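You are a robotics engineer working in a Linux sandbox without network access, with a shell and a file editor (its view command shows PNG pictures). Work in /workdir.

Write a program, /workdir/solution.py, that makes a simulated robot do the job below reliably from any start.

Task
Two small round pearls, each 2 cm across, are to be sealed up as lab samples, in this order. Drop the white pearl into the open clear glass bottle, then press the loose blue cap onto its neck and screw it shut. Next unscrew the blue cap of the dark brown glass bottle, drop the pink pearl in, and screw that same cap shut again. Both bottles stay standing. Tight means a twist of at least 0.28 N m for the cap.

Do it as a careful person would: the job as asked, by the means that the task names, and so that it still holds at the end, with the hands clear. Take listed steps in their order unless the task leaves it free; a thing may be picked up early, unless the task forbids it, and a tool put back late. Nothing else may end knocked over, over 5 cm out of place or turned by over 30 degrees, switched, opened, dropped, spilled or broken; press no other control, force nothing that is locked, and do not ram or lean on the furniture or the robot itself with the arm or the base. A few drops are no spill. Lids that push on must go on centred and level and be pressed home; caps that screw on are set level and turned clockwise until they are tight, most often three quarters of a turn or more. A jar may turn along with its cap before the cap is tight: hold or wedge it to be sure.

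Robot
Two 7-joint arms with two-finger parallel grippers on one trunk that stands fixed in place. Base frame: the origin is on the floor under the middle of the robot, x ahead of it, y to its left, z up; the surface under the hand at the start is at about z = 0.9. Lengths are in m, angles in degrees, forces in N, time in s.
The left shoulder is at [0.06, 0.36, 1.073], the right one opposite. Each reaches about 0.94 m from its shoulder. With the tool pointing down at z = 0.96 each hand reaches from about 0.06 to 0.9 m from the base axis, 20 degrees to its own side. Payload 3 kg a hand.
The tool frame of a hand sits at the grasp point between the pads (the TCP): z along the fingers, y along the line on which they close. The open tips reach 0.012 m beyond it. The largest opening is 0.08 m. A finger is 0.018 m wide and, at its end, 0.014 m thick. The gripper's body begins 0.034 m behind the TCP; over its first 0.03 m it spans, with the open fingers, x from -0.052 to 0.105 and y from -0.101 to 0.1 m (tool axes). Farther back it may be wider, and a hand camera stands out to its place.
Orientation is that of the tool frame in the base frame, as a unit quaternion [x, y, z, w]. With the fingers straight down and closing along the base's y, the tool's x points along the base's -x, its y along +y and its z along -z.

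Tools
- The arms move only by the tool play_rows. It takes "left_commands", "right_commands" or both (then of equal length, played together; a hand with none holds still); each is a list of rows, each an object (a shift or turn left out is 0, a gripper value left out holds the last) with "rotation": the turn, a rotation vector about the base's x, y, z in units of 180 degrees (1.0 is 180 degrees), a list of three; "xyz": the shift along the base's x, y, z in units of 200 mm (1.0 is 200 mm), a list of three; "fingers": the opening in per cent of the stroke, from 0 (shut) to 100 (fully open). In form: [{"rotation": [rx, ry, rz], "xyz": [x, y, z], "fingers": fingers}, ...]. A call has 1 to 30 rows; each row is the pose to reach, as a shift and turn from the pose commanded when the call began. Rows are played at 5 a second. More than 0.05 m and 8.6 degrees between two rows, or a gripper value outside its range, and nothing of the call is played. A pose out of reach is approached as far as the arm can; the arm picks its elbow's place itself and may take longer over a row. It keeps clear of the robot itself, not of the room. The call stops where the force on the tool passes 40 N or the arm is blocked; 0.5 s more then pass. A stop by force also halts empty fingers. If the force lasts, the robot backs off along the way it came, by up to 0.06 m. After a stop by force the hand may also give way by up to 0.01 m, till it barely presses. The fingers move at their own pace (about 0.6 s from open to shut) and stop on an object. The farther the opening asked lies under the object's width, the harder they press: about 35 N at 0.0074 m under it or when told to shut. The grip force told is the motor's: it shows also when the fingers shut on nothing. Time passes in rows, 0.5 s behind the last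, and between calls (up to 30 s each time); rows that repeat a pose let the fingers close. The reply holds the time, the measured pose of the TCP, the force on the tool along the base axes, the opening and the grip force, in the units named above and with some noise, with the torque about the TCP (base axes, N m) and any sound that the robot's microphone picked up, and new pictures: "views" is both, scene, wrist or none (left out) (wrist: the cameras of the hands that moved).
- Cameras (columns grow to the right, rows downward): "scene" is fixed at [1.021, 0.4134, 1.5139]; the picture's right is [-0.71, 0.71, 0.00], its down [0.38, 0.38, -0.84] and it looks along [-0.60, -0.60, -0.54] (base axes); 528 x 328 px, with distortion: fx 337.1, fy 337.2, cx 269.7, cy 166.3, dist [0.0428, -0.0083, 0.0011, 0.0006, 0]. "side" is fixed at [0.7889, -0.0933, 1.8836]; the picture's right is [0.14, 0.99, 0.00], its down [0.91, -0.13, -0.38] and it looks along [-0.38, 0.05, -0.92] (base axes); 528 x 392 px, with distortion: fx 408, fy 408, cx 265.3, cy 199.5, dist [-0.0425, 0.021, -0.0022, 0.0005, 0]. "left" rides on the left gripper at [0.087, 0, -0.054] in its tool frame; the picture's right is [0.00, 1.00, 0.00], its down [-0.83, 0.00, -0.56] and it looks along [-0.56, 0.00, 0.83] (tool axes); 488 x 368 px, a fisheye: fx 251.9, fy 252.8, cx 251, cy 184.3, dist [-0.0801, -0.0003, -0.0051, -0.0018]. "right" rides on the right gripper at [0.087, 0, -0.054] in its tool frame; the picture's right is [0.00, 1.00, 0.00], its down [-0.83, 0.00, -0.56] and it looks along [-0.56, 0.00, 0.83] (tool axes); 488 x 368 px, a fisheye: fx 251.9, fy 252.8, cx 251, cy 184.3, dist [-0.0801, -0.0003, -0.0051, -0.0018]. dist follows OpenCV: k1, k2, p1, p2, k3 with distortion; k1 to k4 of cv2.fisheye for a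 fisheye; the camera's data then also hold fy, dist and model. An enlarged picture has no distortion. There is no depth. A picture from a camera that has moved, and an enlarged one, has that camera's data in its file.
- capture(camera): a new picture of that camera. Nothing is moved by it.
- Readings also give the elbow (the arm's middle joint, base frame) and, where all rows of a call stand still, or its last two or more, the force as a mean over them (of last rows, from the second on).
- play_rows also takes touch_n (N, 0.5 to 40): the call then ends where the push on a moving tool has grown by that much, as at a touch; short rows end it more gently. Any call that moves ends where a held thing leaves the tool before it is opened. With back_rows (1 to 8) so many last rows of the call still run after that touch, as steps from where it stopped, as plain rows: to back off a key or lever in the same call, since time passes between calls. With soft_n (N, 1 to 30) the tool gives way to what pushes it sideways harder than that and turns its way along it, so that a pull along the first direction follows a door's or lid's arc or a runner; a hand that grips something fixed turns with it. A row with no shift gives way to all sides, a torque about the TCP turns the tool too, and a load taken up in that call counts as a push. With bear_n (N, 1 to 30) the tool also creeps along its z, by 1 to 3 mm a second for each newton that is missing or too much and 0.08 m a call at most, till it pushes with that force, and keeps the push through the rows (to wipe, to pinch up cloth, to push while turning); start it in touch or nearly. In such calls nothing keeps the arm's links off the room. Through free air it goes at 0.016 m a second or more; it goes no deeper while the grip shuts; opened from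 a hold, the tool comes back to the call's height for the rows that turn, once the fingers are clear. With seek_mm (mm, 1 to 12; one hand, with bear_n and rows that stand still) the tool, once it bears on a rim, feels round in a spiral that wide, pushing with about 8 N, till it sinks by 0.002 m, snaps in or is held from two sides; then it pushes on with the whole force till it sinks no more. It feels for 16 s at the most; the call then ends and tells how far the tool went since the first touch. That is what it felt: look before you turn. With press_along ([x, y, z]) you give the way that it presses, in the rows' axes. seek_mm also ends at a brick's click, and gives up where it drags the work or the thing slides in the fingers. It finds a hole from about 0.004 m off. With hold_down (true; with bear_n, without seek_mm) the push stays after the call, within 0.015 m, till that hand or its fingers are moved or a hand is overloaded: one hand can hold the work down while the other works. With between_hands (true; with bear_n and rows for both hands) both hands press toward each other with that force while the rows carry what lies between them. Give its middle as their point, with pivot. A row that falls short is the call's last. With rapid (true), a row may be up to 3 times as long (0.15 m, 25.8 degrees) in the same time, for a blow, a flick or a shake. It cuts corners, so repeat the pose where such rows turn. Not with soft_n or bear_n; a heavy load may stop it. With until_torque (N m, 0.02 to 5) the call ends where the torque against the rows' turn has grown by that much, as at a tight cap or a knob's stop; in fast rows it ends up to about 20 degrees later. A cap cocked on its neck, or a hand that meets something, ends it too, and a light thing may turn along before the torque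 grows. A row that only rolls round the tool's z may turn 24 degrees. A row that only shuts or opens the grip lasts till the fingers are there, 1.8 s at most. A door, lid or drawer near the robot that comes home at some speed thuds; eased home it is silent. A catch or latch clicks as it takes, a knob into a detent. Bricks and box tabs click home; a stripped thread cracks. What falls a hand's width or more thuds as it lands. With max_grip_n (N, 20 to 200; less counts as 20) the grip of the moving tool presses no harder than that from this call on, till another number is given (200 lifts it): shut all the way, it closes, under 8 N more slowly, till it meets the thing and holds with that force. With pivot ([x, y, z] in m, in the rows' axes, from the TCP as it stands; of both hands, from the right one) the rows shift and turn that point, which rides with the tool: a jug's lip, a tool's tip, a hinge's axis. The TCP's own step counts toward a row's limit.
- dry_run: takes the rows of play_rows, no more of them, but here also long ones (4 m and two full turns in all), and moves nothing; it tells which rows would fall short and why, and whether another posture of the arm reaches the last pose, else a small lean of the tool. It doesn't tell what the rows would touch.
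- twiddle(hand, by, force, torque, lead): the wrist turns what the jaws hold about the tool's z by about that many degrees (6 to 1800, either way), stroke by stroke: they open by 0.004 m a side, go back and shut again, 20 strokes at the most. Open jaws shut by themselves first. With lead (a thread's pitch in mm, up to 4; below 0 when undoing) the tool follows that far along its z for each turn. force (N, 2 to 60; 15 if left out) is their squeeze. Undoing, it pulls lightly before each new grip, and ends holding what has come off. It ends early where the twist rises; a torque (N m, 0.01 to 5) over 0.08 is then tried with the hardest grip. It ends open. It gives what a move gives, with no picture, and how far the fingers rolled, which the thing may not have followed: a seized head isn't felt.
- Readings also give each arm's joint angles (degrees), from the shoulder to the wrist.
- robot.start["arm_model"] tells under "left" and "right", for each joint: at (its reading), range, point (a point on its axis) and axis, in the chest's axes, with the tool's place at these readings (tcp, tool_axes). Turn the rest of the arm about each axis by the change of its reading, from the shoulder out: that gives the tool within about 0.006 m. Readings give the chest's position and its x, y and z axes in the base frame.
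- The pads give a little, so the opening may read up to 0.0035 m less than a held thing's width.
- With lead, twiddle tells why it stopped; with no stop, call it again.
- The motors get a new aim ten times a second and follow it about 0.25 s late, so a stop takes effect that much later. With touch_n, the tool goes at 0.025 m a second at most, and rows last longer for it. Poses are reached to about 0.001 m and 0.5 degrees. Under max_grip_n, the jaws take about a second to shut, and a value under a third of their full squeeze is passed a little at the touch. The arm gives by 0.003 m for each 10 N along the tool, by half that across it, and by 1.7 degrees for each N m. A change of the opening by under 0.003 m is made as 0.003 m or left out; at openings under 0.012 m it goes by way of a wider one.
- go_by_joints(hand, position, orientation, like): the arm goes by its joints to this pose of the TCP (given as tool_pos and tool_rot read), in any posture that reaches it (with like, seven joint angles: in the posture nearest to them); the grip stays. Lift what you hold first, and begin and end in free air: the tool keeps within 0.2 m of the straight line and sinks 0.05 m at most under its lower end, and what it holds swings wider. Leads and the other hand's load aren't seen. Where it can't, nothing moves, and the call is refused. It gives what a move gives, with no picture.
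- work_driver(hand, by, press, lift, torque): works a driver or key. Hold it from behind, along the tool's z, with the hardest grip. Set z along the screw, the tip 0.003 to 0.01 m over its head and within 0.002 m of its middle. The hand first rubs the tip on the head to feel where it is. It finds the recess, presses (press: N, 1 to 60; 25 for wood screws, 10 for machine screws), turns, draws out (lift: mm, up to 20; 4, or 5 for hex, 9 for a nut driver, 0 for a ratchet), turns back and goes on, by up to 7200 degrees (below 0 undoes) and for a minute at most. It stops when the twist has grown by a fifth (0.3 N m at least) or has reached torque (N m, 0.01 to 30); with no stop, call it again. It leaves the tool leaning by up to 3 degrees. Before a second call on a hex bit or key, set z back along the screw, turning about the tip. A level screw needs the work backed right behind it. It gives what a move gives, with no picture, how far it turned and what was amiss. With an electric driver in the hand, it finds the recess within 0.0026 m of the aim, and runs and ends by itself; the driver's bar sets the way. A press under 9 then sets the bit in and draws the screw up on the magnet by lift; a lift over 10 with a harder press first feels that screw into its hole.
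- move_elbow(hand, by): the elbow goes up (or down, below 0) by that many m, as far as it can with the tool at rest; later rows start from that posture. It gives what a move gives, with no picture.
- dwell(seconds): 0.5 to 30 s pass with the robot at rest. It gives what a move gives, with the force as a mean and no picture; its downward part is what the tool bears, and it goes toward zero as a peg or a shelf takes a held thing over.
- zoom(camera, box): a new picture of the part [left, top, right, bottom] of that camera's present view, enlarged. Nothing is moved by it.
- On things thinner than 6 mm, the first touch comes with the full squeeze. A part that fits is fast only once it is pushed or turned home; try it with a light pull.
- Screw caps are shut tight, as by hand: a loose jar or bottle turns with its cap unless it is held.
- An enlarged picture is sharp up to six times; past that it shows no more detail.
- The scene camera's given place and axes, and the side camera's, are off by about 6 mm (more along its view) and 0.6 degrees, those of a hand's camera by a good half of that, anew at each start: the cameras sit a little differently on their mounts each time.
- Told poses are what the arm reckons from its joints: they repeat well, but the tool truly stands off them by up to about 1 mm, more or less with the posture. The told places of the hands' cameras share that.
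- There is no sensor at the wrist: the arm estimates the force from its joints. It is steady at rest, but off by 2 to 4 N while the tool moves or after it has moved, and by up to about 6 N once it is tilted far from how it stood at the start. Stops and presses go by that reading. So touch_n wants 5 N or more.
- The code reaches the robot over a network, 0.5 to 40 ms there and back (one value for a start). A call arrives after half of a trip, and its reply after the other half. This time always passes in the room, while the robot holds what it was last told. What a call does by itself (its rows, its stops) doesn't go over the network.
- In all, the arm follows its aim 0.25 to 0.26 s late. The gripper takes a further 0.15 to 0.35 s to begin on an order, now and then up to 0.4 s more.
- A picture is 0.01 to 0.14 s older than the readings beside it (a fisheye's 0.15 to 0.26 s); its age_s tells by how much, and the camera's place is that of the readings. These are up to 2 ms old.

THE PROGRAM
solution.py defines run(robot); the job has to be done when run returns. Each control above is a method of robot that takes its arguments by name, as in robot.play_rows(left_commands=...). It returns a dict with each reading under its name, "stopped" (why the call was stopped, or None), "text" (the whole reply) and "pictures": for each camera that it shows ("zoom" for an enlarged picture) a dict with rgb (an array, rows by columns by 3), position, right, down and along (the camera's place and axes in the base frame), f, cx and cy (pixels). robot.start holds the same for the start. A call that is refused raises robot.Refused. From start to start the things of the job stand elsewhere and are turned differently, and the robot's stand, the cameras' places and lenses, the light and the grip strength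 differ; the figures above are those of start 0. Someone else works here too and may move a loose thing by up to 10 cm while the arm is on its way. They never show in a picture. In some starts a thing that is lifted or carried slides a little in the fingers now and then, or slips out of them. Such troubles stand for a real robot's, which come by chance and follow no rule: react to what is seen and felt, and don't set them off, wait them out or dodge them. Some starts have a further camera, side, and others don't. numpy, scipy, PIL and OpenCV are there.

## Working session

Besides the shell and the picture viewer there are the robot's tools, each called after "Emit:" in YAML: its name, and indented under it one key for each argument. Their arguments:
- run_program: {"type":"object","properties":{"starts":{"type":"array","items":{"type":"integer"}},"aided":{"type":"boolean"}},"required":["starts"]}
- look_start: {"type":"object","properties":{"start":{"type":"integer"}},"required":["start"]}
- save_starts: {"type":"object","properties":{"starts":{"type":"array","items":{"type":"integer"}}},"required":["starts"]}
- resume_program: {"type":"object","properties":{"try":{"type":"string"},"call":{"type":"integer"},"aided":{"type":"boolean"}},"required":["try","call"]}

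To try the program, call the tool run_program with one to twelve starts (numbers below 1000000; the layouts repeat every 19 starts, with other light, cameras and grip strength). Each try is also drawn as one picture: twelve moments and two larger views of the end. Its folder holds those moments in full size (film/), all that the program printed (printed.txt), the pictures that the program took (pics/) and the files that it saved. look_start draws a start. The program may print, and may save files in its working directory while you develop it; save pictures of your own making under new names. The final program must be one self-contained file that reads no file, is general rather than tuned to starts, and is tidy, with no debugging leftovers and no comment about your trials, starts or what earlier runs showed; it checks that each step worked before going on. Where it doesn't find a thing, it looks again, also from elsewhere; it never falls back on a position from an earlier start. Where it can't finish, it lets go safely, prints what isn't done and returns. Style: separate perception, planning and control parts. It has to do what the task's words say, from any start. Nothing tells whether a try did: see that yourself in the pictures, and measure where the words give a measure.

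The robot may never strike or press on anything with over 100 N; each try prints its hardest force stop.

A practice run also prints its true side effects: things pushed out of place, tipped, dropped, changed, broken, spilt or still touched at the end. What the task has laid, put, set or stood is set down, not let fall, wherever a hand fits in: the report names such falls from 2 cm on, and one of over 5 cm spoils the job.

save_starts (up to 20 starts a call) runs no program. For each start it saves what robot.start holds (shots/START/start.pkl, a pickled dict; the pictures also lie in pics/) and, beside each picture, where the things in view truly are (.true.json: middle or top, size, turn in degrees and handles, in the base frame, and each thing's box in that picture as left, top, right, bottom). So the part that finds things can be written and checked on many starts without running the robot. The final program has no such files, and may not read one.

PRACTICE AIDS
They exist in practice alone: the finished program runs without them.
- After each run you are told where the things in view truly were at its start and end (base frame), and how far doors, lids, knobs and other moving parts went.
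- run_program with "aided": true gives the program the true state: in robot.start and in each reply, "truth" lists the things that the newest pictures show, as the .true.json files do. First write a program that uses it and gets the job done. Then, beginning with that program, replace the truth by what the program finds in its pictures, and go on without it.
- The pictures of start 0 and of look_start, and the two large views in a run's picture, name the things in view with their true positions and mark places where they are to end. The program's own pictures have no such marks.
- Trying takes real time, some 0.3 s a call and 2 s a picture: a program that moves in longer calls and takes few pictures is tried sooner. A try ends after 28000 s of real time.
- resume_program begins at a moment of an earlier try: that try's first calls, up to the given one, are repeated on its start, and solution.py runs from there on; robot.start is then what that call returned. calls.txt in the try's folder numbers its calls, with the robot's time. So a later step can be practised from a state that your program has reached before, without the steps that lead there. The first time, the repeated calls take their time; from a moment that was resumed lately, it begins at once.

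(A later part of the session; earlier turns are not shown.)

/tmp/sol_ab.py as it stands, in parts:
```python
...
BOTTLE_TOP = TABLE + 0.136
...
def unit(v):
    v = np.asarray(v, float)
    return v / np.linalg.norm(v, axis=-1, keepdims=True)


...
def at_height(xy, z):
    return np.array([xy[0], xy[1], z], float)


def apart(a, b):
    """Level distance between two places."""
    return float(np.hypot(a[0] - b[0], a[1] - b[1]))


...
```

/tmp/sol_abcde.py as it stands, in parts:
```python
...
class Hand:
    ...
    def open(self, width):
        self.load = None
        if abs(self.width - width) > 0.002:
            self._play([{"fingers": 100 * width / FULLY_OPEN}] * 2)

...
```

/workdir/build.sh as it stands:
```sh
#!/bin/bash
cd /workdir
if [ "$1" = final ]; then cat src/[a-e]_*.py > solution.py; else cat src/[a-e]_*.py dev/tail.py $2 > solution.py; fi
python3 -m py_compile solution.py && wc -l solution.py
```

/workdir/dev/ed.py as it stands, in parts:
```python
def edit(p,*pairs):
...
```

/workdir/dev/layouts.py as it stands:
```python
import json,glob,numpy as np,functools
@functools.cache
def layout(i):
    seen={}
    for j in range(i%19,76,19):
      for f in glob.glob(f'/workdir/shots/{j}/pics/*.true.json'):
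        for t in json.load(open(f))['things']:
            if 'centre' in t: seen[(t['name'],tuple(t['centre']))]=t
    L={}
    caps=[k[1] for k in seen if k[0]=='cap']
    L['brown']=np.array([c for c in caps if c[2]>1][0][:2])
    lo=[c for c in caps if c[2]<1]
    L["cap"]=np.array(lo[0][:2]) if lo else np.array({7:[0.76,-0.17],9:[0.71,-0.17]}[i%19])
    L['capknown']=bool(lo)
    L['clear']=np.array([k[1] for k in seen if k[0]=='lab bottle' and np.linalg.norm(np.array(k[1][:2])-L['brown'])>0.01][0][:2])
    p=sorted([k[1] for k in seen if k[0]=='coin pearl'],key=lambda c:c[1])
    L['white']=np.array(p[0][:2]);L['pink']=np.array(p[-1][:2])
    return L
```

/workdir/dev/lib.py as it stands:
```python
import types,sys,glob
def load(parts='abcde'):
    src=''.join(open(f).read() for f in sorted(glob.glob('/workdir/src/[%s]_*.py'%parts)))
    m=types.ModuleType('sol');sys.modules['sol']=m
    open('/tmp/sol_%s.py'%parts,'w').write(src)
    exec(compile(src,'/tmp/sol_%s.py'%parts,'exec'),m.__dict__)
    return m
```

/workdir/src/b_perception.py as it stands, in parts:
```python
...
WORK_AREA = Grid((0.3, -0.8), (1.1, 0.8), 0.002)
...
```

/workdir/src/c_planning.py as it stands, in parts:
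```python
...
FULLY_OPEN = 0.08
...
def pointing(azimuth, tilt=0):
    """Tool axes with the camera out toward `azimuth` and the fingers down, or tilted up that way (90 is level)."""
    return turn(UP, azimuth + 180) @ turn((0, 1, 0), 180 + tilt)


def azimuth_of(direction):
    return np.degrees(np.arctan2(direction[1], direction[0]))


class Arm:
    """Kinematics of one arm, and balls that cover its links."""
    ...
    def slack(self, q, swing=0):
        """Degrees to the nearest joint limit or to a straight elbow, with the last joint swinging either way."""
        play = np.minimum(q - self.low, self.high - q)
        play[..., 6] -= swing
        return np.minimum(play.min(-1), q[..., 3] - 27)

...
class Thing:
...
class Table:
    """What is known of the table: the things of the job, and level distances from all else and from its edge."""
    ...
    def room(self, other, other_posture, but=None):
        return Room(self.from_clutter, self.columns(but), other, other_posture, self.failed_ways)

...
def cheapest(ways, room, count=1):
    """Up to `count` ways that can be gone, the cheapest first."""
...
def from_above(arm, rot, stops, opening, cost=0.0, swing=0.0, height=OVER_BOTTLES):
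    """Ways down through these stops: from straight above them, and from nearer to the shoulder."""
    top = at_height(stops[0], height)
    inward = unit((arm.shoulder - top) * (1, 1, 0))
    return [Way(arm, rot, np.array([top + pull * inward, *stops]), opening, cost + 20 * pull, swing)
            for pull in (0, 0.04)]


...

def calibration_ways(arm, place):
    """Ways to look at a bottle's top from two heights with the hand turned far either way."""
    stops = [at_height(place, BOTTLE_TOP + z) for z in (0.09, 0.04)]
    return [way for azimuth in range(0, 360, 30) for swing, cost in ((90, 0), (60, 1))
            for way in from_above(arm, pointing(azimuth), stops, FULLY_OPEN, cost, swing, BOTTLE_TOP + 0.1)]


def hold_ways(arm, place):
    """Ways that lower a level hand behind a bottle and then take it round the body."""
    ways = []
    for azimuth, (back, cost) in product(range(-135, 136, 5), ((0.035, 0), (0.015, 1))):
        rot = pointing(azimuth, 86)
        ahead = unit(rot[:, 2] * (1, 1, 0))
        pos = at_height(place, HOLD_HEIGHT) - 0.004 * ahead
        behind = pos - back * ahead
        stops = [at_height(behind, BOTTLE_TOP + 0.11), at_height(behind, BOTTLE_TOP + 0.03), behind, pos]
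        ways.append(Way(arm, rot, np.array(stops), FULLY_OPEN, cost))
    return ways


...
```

```bash
cd /workdir && cat src/a_head.py src/b_perception.py
```

```text
"""Seal a white and a pink pearl in two screw-cap bottles, with a two-armed robot.

Perception  finds the things in the hand cameras' pictures and maps the free part of the table.
Planning    picks hand poses and arm postures that keep clear of everything on the table.
Control     moves a hand, grips, presses, turns and takes pictures.
The job     puts these together, checks each step and tries again after a mishap.

Lengths are in m, angles in degrees, forces in N and torques in N m, all in the base frame.
"""
from dataclasses import dataclass, field, replace
from functools import lru_cache
from itertools import chain, product

import cv2
import numpy as np
from scipy.optimize import least_squares
from scipy.spatial.distance import cdist
from scipy.spatial.transform import Rotation

TABLE = 0.9
BOTTLE_RADIUS = 0.035
BOTTLE_SHOULDER = TABLE + 0.1
BOTTLE_TOP = TABLE + 0.136
MOUTH_RADII = (0.0155, 0.0185)
CAP_RADIUS = 0.0233
CAP_HEIGHT = 0.0258
CAP_SHUT = TABLE + 0.129  # height of the middle of a cap that is screwed home
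THREAD_PITCH = 0.0035
PEARL_RADIUS = 0.0111
PEARL_HEIGHT = 0.0125

SIDES = ("left", "right")
UP = np.array([0.0, 0.0, 1.0])


class Mishap(Exception):
    """A step did not go as it should; the job may look again and retry it."""


def unit(v):
    v = np.asarray(v, float)
    return v / np.linalg.norm(v, axis=-1, keepdims=True)


def turn(axis, degrees):
    """Rotation matrix about a unit axis; a stack of them for an array of angles."""
    x, y, z = axis
    k = np.array([[0, -z, y], [z, 0, -x], [-y, x, 0]])
    a = np.radians(degrees)[..., None, None]
    return np.eye(3) + np.sin(a) * k + (1 - np.cos(a)) * (k @ k)


def apply(rot, v):
    return np.einsum("...ij,...j->...i", rot, v)


def at_height(xy, z):
    return np.array([xy[0], xy[1], z], float)


def apart(a, b):
    """Level distance between two places."""
    return float(np.hypot(a[0] - b[0], a[1] - b[1]))


def circle(radius, z=0.0, count=120):
    a = np.linspace(0, 2 * np.pi, count, endpoint=False)
    return np.c_[radius * np.cos(a), radius * np.sin(a), np.full(count, z)]


# ---------------------------------------------------------------------------------------------- perception

class Grid:
    """Square cells on a level plane; rows run along x and columns along y."""

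    def __init__(self, low, high, step):
        self.low, self.step = np.array(low, float), step
        self.xy = np.stack(np.meshgrid(*(np.arange(a, b, step) for a, b in zip(low, high)), indexing="ij"), -1)

    def points(self, z):
        return np.dstack([self.xy, np.full(self.xy.shape[:2], z)])

    def near(self, place, radius):
        return np.linalg.norm(self.xy - place[:2], axis=-1) < radius

    def read(self, values, points):
        """The values of the cells that these points lie over."""
        index = np.rint((points[..., :2] - self.low) / self.step).astype(int)
        index = np.clip(index, 0, np.array(values.shape) - 1)
        return values[index[..., 0], index[..., 1]]


WORK_AREA = Grid((0.3, -0.8), (1.1, 0.8), 0.002)


class View:
    """A hand camera's picture (fisheye or enlarged), placed with the correction for that camera's mount."""

    def __init__(self, picture, mount):
        self.picture = picture
        self.rgb = np.asarray(picture["rgb"], np.float32)
        told = np.array([picture[axis] for axis in ("right", "down", "along")], float)
        self.origin = np.asarray(picture["position"], float) + mount[:3] @ told
        self.axes = Rotation.from_rotvec(mount[3:]).as_matrix() @ told

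    def project(self, points):
        x, y, z = np.moveaxis((points - self.origin) @ self.axes.T, -1, 0)
        p = self.picture
        if p.get("model") == "fisheye":
            radius = np.hypot(x, y) + 1e-9
            angle = np.minimum(np.arctan2(radius, z), np.pi / 2)
            scale = angle * (1 + sum(k * angle ** (2 * i + 2) for i, k in enumerate(p["dist"]))) / radius
        else:
            scale = 1 / np.maximum(z, 1e-6)
        return np.stack([p["cx"] + p["f"] * scale * x, p["cy"] + p.get("fy", p["f"]) * scale * y], -1)

    def shows(self, points):
        uv = self.project(points)
        ahead = unit(points - self.origin) @ self.axes[2] > np.cos(np.radians(65))
        return ahead & ((uv > 0) & (uv < np.array(self.rgb.shape[1::-1]) - 1)).all(-1)

    def colours(self, points):
        """The colours seen at an array (rows by columns) of points."""
        return sample(self.rgb, self.project(points))

    def on_level(self, point, z):
        """Where the line of sight through a point meets a height."""
        return self.origin + (point - self.origin) * (z - self.origin[2]) / (point[2] - self.origin[2])

    def pixel_size(self, point):
        return np.linalg.norm(point - self.origin) / self.picture["f"]


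def sample(image, uv):
    return cv2.remap(image, uv.astype(np.float32), None, cv2.INTER_LINEAR, borderMode=cv2.BORDER_REPLICATE)


def blur(image, sigma):
    return cv2.GaussianBlur(image.astype(np.float32), (0, 0), sigma)


def around(image, radius):
    """For each pixel, the values on a circle round it (along the first axis)."""
    shifts = [np.float32([[1, 0, -y], [0, 1, -x]]) for x, y, _ in circle(radius, count=24)]
    return np.array([cv2.warpAffine(image, shift, image.shape[::-1], borderMode=cv2.BORDER_REPLICATE)
                     for shift in shifts])


def tone(rgb):
    return np.log(np.asarray(rgb, np.float32) + 8)


def hue(tones):
    """Blue over green and red over green; shade changes neither."""
    return tones[..., [2, 0]] - tones[..., [1]]


def is_wood(rgb):
    blue, red = np.moveaxis(hue(tone(rgb)), -1, 0)
    return (blue < -0.12) & (blue > -0.5) & (red > 0.03) & (red < 0.3) & (rgb[..., 1] > 80)


def is_blue(rgb):
    blue, red = np.moveaxis(hue(tone(rgb)), -1, 0)
    return (blue > 0.28) & (red < -0.05) & (rgb[..., 2] - rgb[..., 0] > 30)


@dataclass
class Sighting:
    """The pose of a thing whose outline was fitted in a view."""
    view: View
    look: "Look"
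    centre: np.ndarray  # by its direction and apparent size
    rot: np.ndarray
    share: float  # of the outline that matches the picture

    @property
    def rise(self):
        """How far it seems to be above the height at which it belongs."""
        return self.centre[2] - self.look.height_at(self.rot[:, 2])

    @property
    def place(self):
        """Where it is if it is at that height; this is more exact than `centre`."""
        return self.view.on_level(self.centre, self.centre[2] - self.rise)[:2]

    def rings(self, radii, z=0.0):
        """The colours along circles about the thing's axis."""
        return self.view.colours(self.centre + np.array([circle(radius, z) for radius in radii]) @ self.rot.T)


class Look:
    """How a round thing shows in pictures.

    height     of its middle when it is upright
    size       radius of a ball that holds it
    outlines   convex point sets about its middle, each with the sign of `contrast` inside its outline
    likeness   rates each cell of a top-down picture, drawn at `height`, as the thing's middle
    contrast   a grey picture with an edge along the outlines
    """
    poses = [(np.eye(3), None)]  # how it may lie, each with the axis about which that is free
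    roughness = 0.0005  # how far its edge may stray from the outlines
    ceilings = (np.inf,)  # a fit is tried with each; it begins by ignoring the edges above that value of `contrast`

    def height_at(self, axis):
        return self.height

    def confirms(self, seen):
        """Whether a sighting has the right colours."""
        return True

    def axis(self, seen, before):
        """The direction from the thing's foot to its top, given what it was taken to be before."""
        return UP


class CapLook(Look):
    """A blue cylinder on a bottle. Its side, which mirrors the table, can be much less blue than its top."""
    height, size, ceilings = CAP_SHUT, 0.027, (np.inf, 22)
    outlines = [(np.vstack([circle(CAP_RADIUS, z) for z in (-CAP_HEIGHT / 2, CAP_HEIGHT / 2)]), 1)]
    least_likeness, least_edge, least_share = 0.2, 7, 0.6

    def likeness(self, flat, step):
        blue = is_blue(flat)
        return blur(blue, 0.014 / step) - blur(blue, 0.035 / step)

    def contrast(self, rgb):
        return rgb[..., 2] - rgb[..., :2].mean(-1)

    def confirms(self, seen):
        return is_blue(seen.rings([0.3 * CAP_RADIUS, 0.6 * CAP_RADIUS])).mean() > 0.6


class LooseCapLook(CapLook):
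    """A blue cylinder on the table, on either end or on its side."""
    height = TABLE + CAP_HEIGHT / 2
    poses = Look.poses + [(turn(UP, yaw) @ turn((0, 1, 0), 90), UP) for yaw in range(0, 180, 30)]

    def height_at(self, axis):
        return TABLE + abs(axis[2]) * CAP_HEIGHT / 2 + np.hypot(*axis[:2]) * CAP_RADIUS

    def axis(self, seen, before):
        """The end that faces the camera is the opening if it shows a light rim round a dark inside."""
        line = seen.rot[:, 2]
        facing = line @ unit(seen.view.origin - seen.centre)
        if abs(facing) < 0.3:
            return line if line @ before > 0 else -line
        end = np.sign(facing)
        light = tone(seen.rings(CAP_RADIUS * np.array([0.75, 0.8, 0.9, 0.93, 0.96]), end * CAP_HEIGHT / 2))[..., 2]
        hollow = np.median(light[2:].max(0) - light[:2].mean(0)) > 0.15
        return line * (-end if hollow else end)


class MouthLook(Look):
    """The rim of an open glass bottle: a dark ring."""
    height, size = BOTTLE_TOP, 0.022
    outlines = [(circle(MOUTH_RADII[0]), 1), (circle(MOUTH_RADII[1]), -1)]
    least_likeness, least_edge, least_share = 0.4, 0.1, 0.5

    def likeness(self, flat, step):
        light = self.contrast(flat)
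        inside, rim, outside = (around(light, (np.mean(MOUTH_RADII) + off) / step) for off in (-0.005, 0, 0.005))
        return np.clip((np.minimum(inside, outside) - rim) / 0.12, -0.4, 1).mean(0)

    def contrast(self, rgb):
        return tone(rgb[..., :2].mean(-1))


class PearlLook(Look):
    """A small, flat, rounded thing of one pale tint, with bare wood round it."""
    height, size, roughness = TABLE + PEARL_HEIGHT / 2, 0.012, 0.0009
    outlines = [(np.vstack([circle(PEARL_RADIUS * np.cos(a), PEARL_HEIGHT / 2 * np.sin(a), 48)
                            for a in np.linspace(-1.2, 1.2, 13)]), 1)]
    least_likeness, least_edge, least_share = 0.15, 0.04, 0.7

    def __init__(self, tint, least_light):
        self.tint, self.least_light = np.array(tint), least_light  # its hue and its green tone, less those of the wood

    def likeness(self, flat, step):
        wood = cv2.medianBlur(flat.astype(np.uint8), 2 * int(0.03 / step) + 1)
        change = tone(blur(flat, 0.001 / step)) - tone(wood)
        match = np.exp(-((hue(change) - self.tint) ** 2).sum(-1) / 0.1 ** 2) * (change[..., 1] > -0.2)
        other = np.linalg.norm(hue(change), axis=-1) > 0.1
        return blur(match, 0.004 / step) - 2 * np.maximum(blur(other, 0.016 / step) - 0.2, 0)

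    def contrast(self, rgb):
        return tone(rgb) @ np.float32([-0.5, -0.5, 1])

    def confirms(self, seen):
        inside = seen.rings(PEARL_RADIUS * np.array([0.2, 0.4, 0.6])).reshape(-1, 3)
        around = seen.rings(PEARL_RADIUS * np.array([1.4, 1.8])).reshape(-1, 3)
        bare = is_wood(around)
        if bare.mean() < 0.6:
            return False
        change = np.median(tone(inside), 0) - np.median(tone(around[bare]), 0)
        return np.linalg.norm(hue(change) - self.tint) < 0.09 and change[1] > self.least_light


class BottledPearlLook(Look):
    """A pearl on a bottle's floor, seen through the mouth: reflections there are as light, but of a warmer hue."""
    height, size, roughness = PearlLook.height + 0.005, PearlLook.size, 0.0012
    outlines = PearlLook.outlines
    least_likeness, least_edge, least_share = 0.85, 0.01, 0.7

    def likeness(self, flat, step):
        cool = blur(self.contrast(flat), 0.6)
        inside, outside = (around(cool, part * PEARL_RADIUS / step) for part in (0.8, 1.15))
        return blur(np.clip((inside - outside) / 0.02, -0.4, 1).mean(0), 1.0)

    def contrast(self, rgb):
        return tone(rgb) @ np.float32([-1, 0.5, 0.5])


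WHITE_PEARL = PearlLook((0.2, -0.13), 0.03)
PINK_PEARL = PearlLook((0.27, 0.05), -0.2)
BOTTLED_PEARL = BottledPearlLook()
LOOSE_CAP = LooseCapLook()
CAPPED_BOTTLE = CapLook()
OPEN_BOTTLE = MouthLook()


def likely_places(views, look, grid=WORK_AREA, count=5):
    """The places most like the thing, best first; each with the views that show it there, the clearest first."""
    points = grid.points(look.height)
    maps = np.array([np.maximum(look.likeness(view.colours(points), grid.step), 0) * view.shows(points)
                     for view in views])
    total = maps.sum(0) * (maps.max(0) > look.least_likeness)
    found = []
    while len(found) < count and total.any():
        i, j = np.unravel_index(total.argmax(), total.shape)
        clearest = [views[k] for k in np.argsort(-maps[:, i, j]) if maps[k, i, j] > look.least_likeness]
        found.append((points[i, j], clearest))
        total[grid.near(points[i, j], 1.5 * look.size)] = 0
    return found


def edge_points(view, look, grey, centre, rot, reach):
    """Follow the expected outlines and find the strongest edge within `reach` pixels across each piece of them.

    Gives the model points, the outward normals in the picture, and the edges' offsets along these normals.
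    """
    normals = circle(1, count=72)[:, :2]
    offsets = np.arange(-reach - 1, reach + 2)
    pieces = []
    for shape, sign in look.outlines:
        model = shape[(view.project(centre + shape @ rot.T) @ normals.T).argmax(0)]
        uv = view.project(centre + model @ rot.T)
        profile = sign * sample(grey, uv[:, None] + offsets[:, None] * normals[:, None])
        drop = np.maximum(profile[:, :-2] - profile[:, 2:], 0)
        top = drop.argmax(1)[:, None]
        weight = drop ** 4 * (np.abs(np.arange(drop.shape[1]) - top) <= 2) + 1e-12
        edge = (uv * normals).sum(1) + weight @ offsets[1:-1] / weight.sum(1)
        clear = (drop.max(1) > look.least_edge) & view.shows(centre + model @ rot.T)
        pieces.append((model[clear], normals[clear], edge[clear]))
    return [np.concatenate(part) for part in zip(*pieces)]


def fit_outline(view, look, centre, rot, hinge=None, ceiling=np.inf):
    """Fit a thing's middle, and its turn about `hinge` if one is given. None if too little of the outline matches."""
    grey = blur(look.contrast(view.rgb), 1.0)
    pixel = view.pixel_size(centre)
    whole = 72 * len(look.outlines)

    def pose(p):
        return centre + p[:3] / 1000, rot if hinge is None else turn(hinge, p[3]) @ rot

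    def misfit(p):
        middle, axes = pose(p)
        return np.r_[(view.project(middle + model @ axes.T) * normals).sum(1) - edges, 0.01 * p]

    p = np.zeros(4)
    for part, most in ((0.3, ceiling), (0.15, ceiling), (0.06, np.inf), (0.03, np.inf)):
        reach = max(3, int(max(part * look.size, look.roughness) / pixel))
        model, normals, edges = edge_points(view, look, np.minimum(grey, most), *pose(p), reach)
        if len(edges) < whole * look.least_share:
            return None
        p = least_squares(misfit, p, loss="cauchy", f_scale=reach / 4).x
    share = np.sum(np.abs(misfit(p)[:len(edges)]) < max(1.2, look.roughness / pixel)) / whole
    return Sighting(view, look, *pose(p), share) if share >= look.least_share else None


def measure(view, look, expected, within):
    """Sight a thing in an enlarged view. None if it isn't near `expected`."""
    span = within + 0.04
    grid = Grid(expected[:2] - span, expected[:2] + span, 0.001)
    most_rise = 0.008 + 0.06 * (view.origin[2] - look.height)
    for place, _ in likely_places([view], look, grid, count=3):
        if apart(place, expected) < within:
            fits = [fit_outline(view, look, view.on_level(place, look.height_at(rot[:, 2])), rot, hinge, ceiling)
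                    for (rot, hinge), ceiling in product(look.poses, look.ceilings)]
            if fits := [seen for seen in fits if seen and abs(seen.rise) < most_rise and look.confirms(seen)]:
                return max(fits, key=lambda seen: seen.share - 0.3 * abs(seen.rise) / most_rise)
    return None


def is_dark_glass(view, place):
    """Whether the wall of the bottle at this place is dark where it faces the camera."""
    wall = np.array([circle(0.9 * BOTTLE_RADIUS, z) for z in np.linspace(TABLE + 0.03, BOTTLE_SHOULDER, 6)])
    facing = wall[0, :, :2] @ (view.origin - place)[:2] > 0
    colours = view.colours(at_height(place, 0) + wall[:, facing])
    return np.mean(colours[..., 1] < 70) > 0.35


def calibrate(sightings):
    """The shift and turn of a hand camera's mount, from one thing of known height measured from several poses.

    The thing's place and a small error of its apparent size are fitted along. None if the sightings don't agree.
    """
    height = sightings[0].look.height
    rays = [seen.view.axes @ (seen.centre - seen.view.origin) for seen in sightings]

    def misfit(p):
        errors = []
        for seen, ray in zip(sightings, rays):
            camera = View(seen.view.picture, p[:6])
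            error = camera.axes @ (at_height(p[7:], height) - camera.origin) - ray * (1 + p[6])
            along = unit(ray) * (error @ unit(ray))
            errors.append((error - along) / 0.0003 + along / 0.0007)
        return np.r_[np.ravel(errors), p[:3] / 0.004, p[3:6] / np.radians(0.4), p[6] / 0.005]

    fit = least_squares(misfit, np.r_[np.zeros(7), sightings[0].centre[:2]], x_scale=0.001)
    return fit.x[:6] if np.abs(fit.fun).max() < 5 else None


def hidden_by(view, columns):
    """A mask over the work area: where upright columns (place, radius, top) hide the table in a view."""
    hidden = np.zeros(WORK_AREA.xy.shape[:2], bool)
    for place, radius, top in columns:
        stretch = (top - TABLE) / (view.origin[2] - top)
        shadow = stretch * (place - view.origin[:2])
        along = np.clip((WORK_AREA.xy - place) @ shadow / (shadow @ shadow + 1e-9), 0, 1)
        across = np.linalg.norm(WORK_AREA.xy - place - along[..., None] * shadow, axis=-1)
        hidden |= across < radius * (1 + along * stretch) + 0.015
    return hidden


def map_table(views):
    """Masks over the work area: the bare table top, and the table top with all that lies on it."""
    points = WORK_AREA.points(TABLE)
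    bare = np.zeros(points.shape[:2], bool)
    for view in views:
        flat = blur(view.colours(points), 1.0)
        wooden = view.shows(points) & is_wood(flat)
        if wooden.any():
            change = tone(flat) - np.median(tone(flat[wooden]), 0)
            spotty = np.abs(tone(flat) - tone(cv2.medianBlur(flat.astype(np.uint8), 21))).max(-1) > 0.09
            bare |= wooden & ~spotty & (np.linalg.norm(hue(change), axis=-1) < 0.12) & (change[..., 1] > -0.45)
    bare = cv2.morphologyEx(bare.astype(np.uint8), cv2.MORPH_OPEN, np.ones((7, 7), np.uint8))
    top = np.zeros_like(bare)
    regions = cv2.findContours(bare, cv2.RETR_EXTERNAL, cv2.CHAIN_APPROX_SIMPLE)[0]
    if regions:
        cv2.fillConvexPoly(top, cv2.convexHull(max(regions, key=cv2.contourArea)), 1)
    return bare > 0, cv2.erode(top, np.ones((13, 13), np.uint8)) > 0
```

```bash
cd /workdir && cat src/d_control.py; cat dev/fake.py; cat dev/t10.py; cat dev/tail.py
```

```text
# ------------------------------------------------------------------------------------------------- control

GENTLE_GRIP, FIRM_GRIP, FULL_GRIP = 20, 30, 200


class Hand:
    """One arm's gripper and camera."""

    def __init__(self, robot, side, readings):
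        self.robot, self.side, self.readings = robot, side, readings
        self.arm = Arm(robot.start, side)
        self.mount = np.zeros(6)
        self.load = None  # the loose thing that it carries
        self.grasp = None  # how that sits between the fingers, if it is a cap
        self.way_out = []  # places that lead back to free air, the last one first
        self._steady = False
        self._lens = robot.start["pictures"][side]
        self._lens_axes = {axis: self._lens[axis] @ self.rot for axis in ("right", "down", "along")}
        self.camera = (self._lens["position"] - self.pos) @ self.rot  # in the tool frame

    def _reading(self, name):
        return np.array(self.readings[f"{self.side}_{name}"], float)

    pos = property(lambda self: self._reading("tool_pos"))
    rot = property(lambda self: Rotation.from_quat(self._reading("tool_rot")).as_matrix())
    joints = property(lambda self: self._reading("joint angles"))
    width = property(lambda self: float(self._reading("width")))
    torque = property(lambda self: self._reading("ft_torque") @ UP)

    def is_at(self, posture):
        pos, rot = self.arm.tool(posture)
        return (np.linalg.norm(self.pos - pos) < 0.005 and np.abs(self.rot - rot).max() < 0.03
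                and np.abs(self.joints - posture).max() < 20)

    def _call(self, control, may_stop=False, **arguments):
        """Make a call and keep its readings. Tells whether it was stopped, which is a mishap unless expected."""
        try:
            reply = control(**arguments)
        except self.robot.Refused as refusal:
            raise Mishap(f"the {self.side} arm refused a move: {refusal}") from refusal
        self.readings.update(reply)
        self._steady = False
        if self.load is not None and self.width < self.load.width - 0.008:
            lost, self.load = self.load, None
            raise Mishap(f"the {lost.name} slipped out of the {self.side} hand")
        if reply["stopped"] and not may_stop:
            raise Mishap(f"the {self.side} hand was stopped: {reply['stopped']}")
        return bool(reply["stopped"])

    def _play(self, rows, **options):
        return self._call(self.robot.play_rows, **{f"{self.side}_commands": rows}, **options)

    def step(self, shift=(0, 0, 0), spin=(0, 0, 0), pace=(0.03, 8), **options):
        """Shift, and turn by a rotation vector, at most at this pace (m and degrees) a row."""
        shift, spin = np.array(shift, float), np.array(spin, float)
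        count = int(np.clip(np.ceil(max(np.linalg.norm(shift) / pace[0], np.linalg.norm(spin) / pace[1])), 1, 30))
        return self._play([{"xyz": (shift * k / count / 0.2).tolist(), "rotation": (spin * k / count / 180).tolist()}
                           for k in range(1, count + 1)], **options)

    def move(self, pos, rot=None, **options):
        spin = np.zeros(3) if rot is None else Rotation.from_matrix(rot @ self.rot.T).as_rotvec(degrees=True)
        return self.step(pos - self.pos, spin, **options)

    def screw(self, angle, **options):
        """Turn counter-clockwise, as seen from above, and follow a cap's thread."""
        return self.step(THREAD_PITCH * angle / 360 * UP, angle * UP, **options)

    def settle(self, pos, rot=None, within=0.0012):
        """Correct the small error that a move leaves."""
        for _ in range(4):
            if np.linalg.norm(pos - self.pos) < within:
                return
            self.move(pos, rot)
        if np.linalg.norm(pos - self.pos) > within + 0.002:
            raise Mishap(f"the {self.side} hand did not reach its place")

    def advance(self, pos, rot, guarded=False, within=0.0015):
        """Go on along an approach and keep the way back. A guarded move is slow and stops at a touch."""
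        self.way_out.append(self.pos)
        self.move(pos, rot, **({"pace": (0.005, 4), "touch_n": 10} if guarded else {}))
        self.settle(pos, rot, within)

    def back_out(self):
        while self.way_out:
            self.move(self.way_out[-1], pace=(0.02, 8))
            self.way_out.pop()

    def travel(self, postures):
        for q in postures:
            pos, rot = self.arm.tool(q)
            self._call(self.robot.go_by_joints, hand=self.side, position=pos[0].tolist(),
                       orientation=Rotation.from_matrix(rot[0]).as_quat().tolist(), like=q.tolist())

    def open(self, width):
        self.load = None
        if abs(self.width - width) > 0.002:
            self._play([{"fingers": 100 * width / FULLY_OPEN}] * 2)

    def grip(self, width, force):
        """Shut the fingers, which must meet something of this width."""
        self._play([{"fingers": 0}] * 3, max_grip_n=force)
        if not -0.005 < self.width - width < 0.0035:
            raise Mishap(f"the {self.side} hand shut to {self.width:.4f} m, not on a thing {width:.4f} m wide")

    def press(self, force, **options):
        """Creep along the fingers until they push with this force."""
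        self._play([{"xyz": [0, 0, 0]}] * 12, may_stop=True, bear_n=force, **options)

    def pause(self):
        """Wait till the readings are steady and the camera has caught up with the last move."""
        if not self._steady:
            self._call(self.robot.dwell, seconds=0.5)
        self._steady = True

    def wide_view(self):
        self.pause()
        return View(self.robot.capture(camera=self.side)["pictures"][self.side], self.mount)

    def close_view(self, point, radius):
        """An enlarged view of the ball round a point."""
        self.pause()
        lens = {**self._lens, **{name: self.rot @ axis for name, axis in self._lens_axes.items()},
                "position": self.pos + self.rot @ self.camera}
        view = View(lens, self.mount)
        size = np.array(view.rgb.shape[1::-1])
        half = np.clip(np.arcsin(min(radius / np.linalg.norm(point - view.origin), 1)) * lens["f"], 40, 150)
        middle = np.clip(view.project(point), half, size - half)
        box = np.r_[middle - half, middle + half].astype(int).tolist()
        return View(self.robot.zoom(camera=self.side, box=box)["pictures"]["zoom"], self.mount)
import types,os,pickle,time,numpy as np,sys
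from scipy.spatial.transform import Rotation
from lib import load
from layouts import layout
S=load()
class Robot:
    class Refused(Exception): pass
    def __init__(s,i):
        s.start=pickle.load(open(f'/workdir/shots/{i}/start.pkl','rb'))
        s.A={h:S.Arm(s.start,h) for h in S.SIDES}; s.q={h:s.A[h].at.copy() for h in S.SIDES}; s.w={h:0.08 for h in S.SIDES}; s.calls=0
    def reply(s):
        s.calls+=1
        r={'stopped':None}
        for h in S.SIDES:
            p,R=s.A[h].tool(s.q[h])
            r.update({h+'_tool_pos':p[0],h+'_tool_rot':Rotation.from_matrix(R[0]).as_quat(),h+'_joint angles':s.q[h],h+'_width':s.w[h],h+'_ft_torque':[0,0,0]})
        return r
    def dwell(s,seconds): return s.reply()
    def go_by_joints(s,hand,position,orientation,like): s.q[hand]=np.array(like); return s.reply()
    def play_rows(s,left_commands=None,right_commands=None,**kw):
        h='left' if left_commands else 'right'; A=s.A[h]
        p,R=A.tool(s.q[h]);p,R=p[0],R[0]
        for row in left_commands or right_commands:
            if row.get('fingers'): s.w[h]=row['fingers']*0.0008
            P=p+0.2*np.array(row.get('xyz',[0,0,0]));RR=Rotation.from_rotvec(np.pi*np.array(row.get('rotation',[0,0,0]))).as_matrix()@R
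            for it in range(6):
                Q=s.q[h]+np.vstack([np.zeros(7),np.eye(7)*0.01]);a,b=A.tool(Q)
                J=np.c_[(a[1:]-a[0]),Rotation.from_matrix(b[1:]@b[0].T).as_rotvec()].T/0.01
                e=np.r_[P-a[0],Rotation.from_matrix(RR@b[0].T).as_rotvec()]
                if np.abs(e).max()<1e-5: break
                s.q[h]=np.clip(s.q[h]+np.clip(np.linalg.pinv(J)@e,-15,15),A.low,A.high)
        return s.reply()
class Job(S.Job):
    def __init__(s,robot,L):
        super().__init__(robot); s.L=L; s.r=robot; s.notes=[]
        true={s.clear:L['clear'],s.brown:L['brown'],s.white:L['white'],s.pink:L['pink'],s.cap:L['cap']}
        for h in s.hands:
            def grip(width,force,h=h): robot.w[h.side]=width; h._steady=False; h.pause()
            h.grip=grip
            h.press=lambda f,h=h,**k:h.step((0,0,-0.021))
            h.close_view=lambda *a:None
        L0=layout(L['i'])
        for t,n in zip(s.table.things,('clear','brown','cap','white','pink')): t.place=L0[n]
        s.table.chart([S.View(robot.start['pictures'][c],np.zeros(6)) for c in S.SIDES])
        for t,p in true.items(): t.place=p
    def survey(s,*wanted): pass
    def sight(s,hand,look,place): return types.SimpleNamespace(look=look,place=np.array(place[:2]),rise=0)
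    def confirm(s,hand,thing): return True
    def has_moved(s,thing): return False
    def peek(s,hand,b):
        w=s.best_way(hand,S.peek_ways(hand.arm,b.place,hand.camera));s.travel(hand,w.postures[0]) if w else s.notes.append("NOPEEK");return True
    def check_grasp(s,hand): return True
    def tighten(s,hand,way):
        for k in range(3): s.regrip(hand,way,1); hand.screw(-70)
        return True
    def put_down(s,hand):
        t=hand.load;super().put_down(hand);a=t.axis
        if t is s.cap:
            s.notes.append('put %s lean %.0f'%(t.place.round(2),np.degrees(np.arccos(np.clip(a[2],-1,1)))))
            t.axis=S.UP if a[2]>0.6 else S.unit(a*(1,1,0))
    def calibrate(s,hand):
        b=min((s.clear,s.brown),key=lambda b:S.apart(b.place,hand.arm.shoulder))
        s.approach(hand,b,lambda:s.best_way(hand,S.calibration_ways(hand.arm,b.place),None)); s.withdraw(hand)
    def carry(s,b,w):
        p=b.place;t=time.time();super().carry(b,w);s.notes.append('CARRY %s %s->%s (%.0fs)'%(b.name[:5],p.round(2),b.place.round(2),time.time()-t))
    def approach(s,hand,thing,plan,way=None):
        t=time.time();w=super().approach(hand,thing,plan,way)
        z=w.rot[:,2];az=np.degrees(np.arctan2(-w.rot[0,1],w.rot[1,1]));tilt=np.degrees(np.arccos(np.clip(-z[2],-1,1)))
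        g=s.room(hand,thing);hg=g.hand_gaps(w.stops[-2:],w.rot,w.opening).min(0);ag=g.arm_gaps(hand.arm,w.postures).min(0)
        if tilt>10 or w.cost>6: s.notes.append('%s:%s az%d t%d c%.1f'%(hand.side[0],thing.name[:5],az,tilt,w.cost)+(' h%.0f a%.0f/%.0f'%(1000*min(hg[1],hg[5]),*(1000*ag[:2])) if tilt>80 else ''))
        return w
def shaken(i,rng):
    L=dict(layout(i),i=i)
    W={'clear':.035,'brown':.035,'white':.01,'pink':.01,'cap':.024}
    n=rng.choice(list(W),p=[.3,.3,.1,.15,.15])
    while True:
        a=rng.uniform(0,6.3);p=L[n]+rng.uniform(.04,.1)*np.array([np.cos(a),np.sin(a)])
        if 0.5+W[n]<p[0]<0.88 and all(np.linalg.norm(p-L[m])>W[n]+W[m]+0.02 for m in W if m!=n): break
    L[n]=p;return L,'%s->%s'%(n,p.round(2))
if __name__=='__main__':
    S.ATTEMPTS=1
    for i in map(int,sys.argv[1:]):
        L,note=(dict(layout(i),i=i),'') if i<19 else shaken(i%19,np.random.default_rng(i))
        r=Robot(i%76);L['i']=i%76%19 if i<76 else i%19;j=Job(r,L);t=time.time();print('==',i,i%19,note,end=' ');j.cap.axis={'0':S.UP,'1':-S.UP,'2':S.turn(S.UP,i*77.)[0]}[os.environ.get('FLIP','0')];j.run();print('  ',' | '.join(j.notes),'t %.0f'%(time.time()-t),flush=True)
import sys,pickle,numpy as np
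from lib import load
m=load('abc')
st=pickle.load(open('/workdir/shots/26/start.pkl','rb'))
A=[m.Arm(st,s) for s in m.SIDES]
T=[m.Thing('clear',m.OPEN_BOTTLE,0.07,False,place=np.array([0.7534,-0.0414])),m.Thing('brown',m.CAPPED_BOTTLE,0.07,True,place=np.array([0.7252,0.0974]))]
t=m.Table(T,np.zeros(m.WORK_AREA.xy.shape[:2]),0)
for b in T:
  for arm,o in (A,A[::-1]):
    print(b.name,arm.side,'dist %.2f'%m.apart(b.place,arm.shoulder))
    for w in m.calibration_ways(arm,b.place):
        c=m.posture_chains(w)
        r=m.rated(w,t.room(o,o.rest))
        if len(c) and w.cost in (0,1): print('  ',round(m.azimuth_of(w.rot[:,0])),w.swing,len(c),'slack %.0f'%arm.slack(c,w.swing).min(1).max(),r and round(r.cost,1),end=';')
    print()


# development logging
import pickle as _pk, time as _tm, traceback as _tb
_LOG = open("log.txt", "w")
_ST = {"n": 0, "truth": [], "t": 0, "looks": [], "seen": []}
_NAMES = {id(WHITE_PEARL): "white", id(PINK_PEARL): "pink", id(LOOSE_CAP): "cap", id(CAPPED_BOTTLE): "capped", id(OPEN_BOTTLE): "mouth", id(BOTTLED_PEARL): "inside"}
def _log(*a):
    print("[%d %.0fs]" % (_ST["n"], _ST["t"]), *a, file=_LOG, flush=True)
def _true(place, names):
    c = [t for t in _ST["truth"] if "centre" in t and t["name"] in names]
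    return min(c, key=lambda t: apart(t["centre"], place), default=None)
def _near(pos):
    return [(t["name"][:3], t["centre"], t["yaw"], t["tilt"]) for t in (_true(pos, [n]) for n in ("cap", "lab bottle")) if t and apart(t["centre"], pos) < 0.1]
class _Spy:
    def __init__(s, robot):
        s._r = robot; s.start = robot.start; s.Refused = robot.Refused
        for c in SIDES:
            if c not in s.start["pictures"]: s.start["pictures"][c] = robot.capture(camera=c)["pictures"][c]
    def __getattr__(s, name):
        def call(**kw):
            try:
                r = getattr(s._r, name)(**kw)
            except s.Refused as e:
                _log("REFUSED", name, e); raise
            _ST["n"] += 1; _ST["t"] = r.get("time_s", _ST["t"])
            if "truth" in r: _ST["truth"] = r["truth"]
            for t in r.get("truth", []):
                if "centre" in t and t["name"] in ("cap", "lab bottle", "coin pearl"): _ST["seen"].append((_ST["n"], t["name"], t["centre"], t["tilt"], t["yaw"]))
            if name in ("play_rows", "go_by_joints"):
                h = kw.get("hand") or ("left" if "left_commands" in kw else "right")
                R = Rotation.from_quat(r[h + "_tool_rot"]).as_matrix()
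                opt = {k: v for k, v in kw.items() if k not in ("hand", "position", "orientation", "like", "left_commands", "right_commands")}
                held = [t for t in r.get("truth", []) if "centre" in t and t["name"] in ("cap", "coin pearl") and np.linalg.norm(np.subtract(t["centre"], r[h + "_tool_pos"])) < 0.03 and r[h + "_grasp_force"] > 5]
                _log(name[:2], h[0], r[h + "_tool_pos"], "yaw %.1f" % np.degrees(np.arctan2(-R[0, 1], R[1, 1])), "F", r[h + "_wrist_force"], "Tz", r["left_ft_torque"][2], r["right_ft_torque"][2], "w", r[h + "_width"], "g", r[h + "_grasp_force"],
                     *["in %s t%d y%d" % ((1000 * np.subtract(t["centre"], r[h + "_tool_pos"]) @ R).round().astype(int), t["tilt"], t["yaw"]) for t in held],
                     ("q %s" % np.round(r[h + "_joint angles"]).astype(int).tolist()) if "like" in kw else "", ("OFF %s" % np.round(kw["like"]).astype(int).tolist()) if "like" in kw and np.abs(np.subtract(kw["like"], r[h + "_joint angles"])).max() > 15 else "",
                     opt or "", r.get("heard") or "", ("STOP " + r["stopped"][:150]) if r["stopped"] else "", {k: v for k, v in r.items() if "short" in k or "seek" in k or "sank" in k} or "")
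            return r
        return call
def _wrap(cls, name, show=None):
    f = getattr(cls, name)
    def g(self, *a, **k):
        _log(">>", name, *[x.name if isinstance(x, Thing) else x.side for x in a if isinstance(x, (Thing, Hand))])
        r = f(self, *a, **k)
        if show: _log("<<", name, show(self, r, *a))
        return r
    setattr(cls, name, g)
for _n in ("survey", "search", "pick", "put_down", "drop", "hold", "close", "seat", "uncap", "let_go", "carry", "peek", "take_off", "stand_up", "has_moved"):
    _wrap(Job, _n)
_wrap(Job, "calibrate", lambda s, r, h: "%s %s" % ((h.mount[:3] * 1000).round(1), np.degrees(h.mount[3:]).round(2)))
_wrap(Job, "tighten", lambda s, r, *a: "%s %s" % (r, _near(a[0].pos)))
_wrap(Job, "regrip", lambda s, r, *a: "idle %.2f %s" % (r, _near(a[0].pos)))
def _after_approach(s, r, hand, thing, *a):
    if hand.load in (s.white, s.pink):
        v = hand.close_view(hand.pos, 0.03)
        _ST["looks"].append(dict(call=_ST["n"], picture=v.picture, origin=v.origin, axes=v.axes, look="held_" + _NAMES[id(hand.load.look)], expected=hand.pos, rot=hand.rot, found=None, truth=_true(hand.pos, ["coin pearl"])))
    return "cost %.1f az %.0f tilt %.0f" % (r.cost, np.degrees(np.arctan2(-r.rot[0, 1], r.rot[1, 1])), np.degrees(np.arcsin(np.clip(r.rot[2, 0], -1, 1))))
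_wrap(Job, "approach", _after_approach)
_measure = measure
def measure(view, look, expected, within):
    c = _measure(view, look, expected, within)
    n = _NAMES.get(id(look), "?")
    t = _true(expected, {"white": ["coin pearl"], "pink": ["coin pearl"], "inside": ["coin pearl"], "mouth": ["lab bottle"]}.get(n, ["cap"]))
    if t and apart(t["centre"], expected) > 0.12: t = None
    _ST["looks"].append(dict(call=_ST["n"], picture=view.picture, origin=view.origin, axes=view.axes, look=n, expected=expected, within=within, found=c and c.centre, truth=t))
    _log("see", n, "exp", np.round(expected[:2], 4), "range %.2f" % np.linalg.norm(view.origin - expected), "NONE" if c is None else "%s dz %.1f sh %.2f" % (c.place.round(4), 1000 * c.rise, c.share), "axis %s" % look.axis(c, UP).round(2) if c and n == "cap" else "",
         "" if t is None else "true %s tilt %s" % (t["centre"], t["tilt"]), "" if t is None or c is None else "ERR %s" % (1000 * (c.place - t["centre"][:2])).round(1))
    return c
_grasp = Job.check_grasp
def _check_grasp(self, hand):
    close = hand.close_view
    views = []
    hand.close_view = lambda *a: views.append(close(*a)) or views[-1]
    r = _grasp(self, hand)
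    del hand.close_view
    t = _true(hand.pos, ["cap"]); v = views[0]
    _ST["looks"].append(dict(call=_ST["n"], picture=v.picture, origin=v.origin, axes=v.axes, look="inhand", expected=hand.pos, rot=hand.rot, found=r or None, truth=t))
    _log("inhand", r, (1000 * hand.grasp.centre).round(1), "tilt %.1f" % hand.grasp.tilt, "" if t is None else "true %s tilt %s" % ((1000 * (t["centre"] - hand.pos) @ hand.rot).round(1), t["tilt"]))
    return r
Job.check_grasp = _check_grasp
_print = print
def _main(robot):
    Job(robot).run()
def run(robot):
    def both(*a, **k):
        _print(*a, **k)
        if "file" not in k: _log("PRINT", *a)
    globals()["print"] = both
    t0 = _tm.time()
    try:
        _main(_Spy(robot))
    except Exception:
        both(_tb.format_exc())
    for l in _ST["looks"]:
        l["picture"] = {k: v for k, v in l["picture"].items()}
        l["picture"]["rgb"] = cv2.imencode(".png", l["picture"]["rgb"])[1]
    _pk.dump(_ST, open("looks.pkl", "wb"))
    _print("calls", _ST["n"], "robot time", _ST["t"], "real %.0f" % (_tm.time() - t0))
```

```bash
cd /workdir/dev && cat > /tmp/e1.py <<'EOF'
from ed import edit
edit('src/c_planning.py',(('def calibration_ways','def hold_ways'),'''def calibration_ways(arm, place):
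    """Ways to look at a bottle's top from two heights with the hand turned far either way: over it or short of it."""
    inward = unit(arm.shoulder[:2] - place)
    options = [(0, azimuth, swing, cost) for azimuth in range(0, 360, 30) for swing, cost in ((90, 0), (60, 1))]
    options += [(short, azimuth_of(inward), 90, 30 * short) for short in (0.05, 0.1, 0.15)]
    ways = []
    for short, azimuth, swing, cost in options:
        stops = [at_height(place + short * inward, BOTTLE_TOP + z) for z in (0.09, 0.04)]
        ways += from_above(arm, pointing(azimuth), stops, FULLY_OPEN, cost, swing, BOTTLE_TOP + 0.1)
    return ways


'''))
EOF
cat ed.py; PYTHONPATH=. python3 /tmp/e1.py; grep -n -A16 'def calibration_ways' ../src/c_planning.py; cat > t10.py <<'EOF'
import sys,pickle,numpy as np
from lib import load
from layouts import layout
m=load('abc')
for i in range(19):
  st=pickle.load(open(f'/workdir/shots/{i}/start.pkl','rb'));L=layout(i)
  A=[m.Arm(st,s) for s in m.SIDES]
  T=[m.Thing('clear',m.OPEN_BOTTLE,0.07,False,place=L['clear']),m.Thing('brown',m.CAPPED_BOTTLE,0.07,True,place=L['brown'])]
  t=m.Table(T,np.ones(m.WORK_AREA.xy.shape[:2]),0)
  print(i,end=' ')
  for arm,o in (A,A[::-1]):
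    b=min(T,key=lambda b:m.apart(b.place,arm.shoulder))
    w=m.cheapest(m.calibration_ways(arm,b.place),t.room(o,o.rest))
    print(arm.side,b.name,'dist %.2f'%m.apart(b.place,arm.shoulder),*['short %.2f az %d sw %d c %.1f slack %.0f'%(m.apart(x.stops[-1],b.place),m.azimuth_of(x.rot[:,0]),x.swing,x.cost,arm.slack(x.postures,x.swing).min()) for x in w],end=' | ')
  print()
EOF
python3 t10.py
```

```text
def edit(p,*pairs):
    p='/workdir/'+p
    s=open(p).read()
    for a,b in pairs:
        if isinstance(a,tuple):
            i=s.index(a[0]);j=s.index(a[1],i) if a[1] else len(s);s=s[:i]+b+s[j:]
        else:
            assert s.count(a)>=1,a
            s=s.replace(a,b)
    open(p,'w').write(s)
447:def calibration_ways(arm, place):
448-    """Ways to look at a bottle's top from two heights with the hand turned far either way: over it or short of it."""
449-    inward = unit(arm.shoulder[:2] - place)
450-    options = [(0, azimuth, swing, cost) for azimuth in range(0, 360, 30) for swing, cost in ((90, 0), (60, 1))]
451-    options += [(short, azimuth_of(inward), 90, 30 * short) for short in (0.05, 0.1, 0.15)]
452-    ways = []
453-    for short, azimuth, swing, cost in options:
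454-        stops = [at_height(place + short * inward, BOTTLE_TOP + z) for z in (0.09, 0.04)]
455-        ways += from_above(arm, pointing(azimuth), stops, FULLY_OPEN, cost, swing, BOTTLE_TOP + 0.1)
456-    return ways
457-
458-
459-def hold_ways(arm, place):
460-    """Ways that lower a level hand behind a bottle and then take it round the body."""
461-    ways = []
462-    for azimuth, (back, cost) in product(range(-135, 136, 5), ((0.035, 0), (0.015, 1))):
463-        rot = pointing(azimuth, 86)
0 left brown dist 0.55 short 0.00 az 149 sw 90 c 0.9 slack 30 | right clear dist 0.64 short 0.00 az -150 sw 90 c 1.0 slack 32 | 
1 left brown dist 0.53 short 0.00 az 149 sw 90 c 0.8 slack 36 | right brown dist 0.70 short 0.00 az -119 sw 90 c 1.4 slack 42 | 
2 left brown dist 0.66 short 0.00 az 149 sw 90 c 1.1 slack 24 | right clear dist 0.55 short 0.00 az -150 sw 90 c 1.4 slack 44 | 
3 left brown dist 0.57 short 0.00 az 180 sw 90 c 1.1 slack 28 | right clear dist 0.51 short 0.00 az 180 sw 90 c 0.5 slack 26 | 
4 left brown dist 0.56 short 0.00 az 180 sw 90 c 2.2 slack 42 | right clear dist 0.68 short 0.00 az -119 sw 90 c 1.3 slack 48 | 
5 left clear dist 0.66 short 0.00 az 120 sw 90 c 1.2 slack 52 | right clear dist 0.63 short 0.00 az -150 sw 90 c 1.0 slack 26 | 
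6 left clear dist 0.64 short 0.00 az 120 sw 90 c 1.2 slack 46 | right clear dist 0.56 short 0.00 az -150 sw 90 c 1.3 slack 24 | 
7 left brown dist 0.71 short 0.00 az 149 sw 90 c 1.2 slack 36 | right clear dist 0.75 short 0.00 az -150 sw 90 c 2.6 slack 14 | 
8 left brown dist 0.54 short 0.00 az 149 sw 90 c 0.9 slack 40 | right clear dist 0.68 short 0.00 az -150 sw 90 c 1.1 slack 30 | 
9 left brown dist 0.70 short 0.00 az 149 sw 90 c 1.0 slack 41 | right clear dist 0.62 short 0.00 az -150 sw 90 c 0.9 slack 32 | 
10 left brown dist 0.51 short 0.00 az 149 sw 90 c 0.6 slack 50 | right clear dist 0.52 short 0.00 az -150 sw 90 c 0.7 slack 38 | 
11 left brown dist 0.60 short 0.00 az 149 sw 90 c 0.9 slack 34 | right clear dist 0.71 short 0.00 az -150 sw 90 c 1.2 slack 34 | 
12 left brown dist 0.59 short 0.00 az 149 sw 90 c 0.8 slack 36 | right clear dist 0.51 short 0.00 az -150 sw 90 c 0.7 slack 44 | 
13 left brown dist 0.68 short 0.00 az 149 sw 90 c 1.2 slack 24 | right clear dist 0.49 short 0.00 az 180 sw 90 c 0.6 slack 24 | 
14 left brown dist 0.50 short 0.00 az 149 sw 90 c 0.7 slack 44 | right clear dist 0.55 short 0.00 az -150 sw 90 c 1.4 slack 28 | 
15 left brown dist 0.54 short 0.00 az 149 sw 90 c 1.3 slack 42 | right clear dist 0.63 short 0.00 az -119 sw 90 c 1.1 slack 48 | 
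16 left clear dist 0.64 short 0.00 az 149 sw 90 c 1.0 slack 30 | right brown dist 0.70 short 0.00 az -150 sw 90 c 1.2 slack 32 | 
17 left brown dist 0.54 short 0.00 az 149 sw 90 c 0.7 slack 44 | right clear dist 0.53 short 0.00 az -150 sw 90 c 0.7 slack 48 | 
18 left brown dist 0.64 short 0.00 az 149 sw 90 c 1.0 slack 32 | right brown dist 0.72 short 0.00 az -119 sw 90 c 1.4 slack 32 | 
```

```bash
cd /workdir && ./build.sh && wc -l solution.py
```

```text
1737 solution.py
1737 solution.py
```

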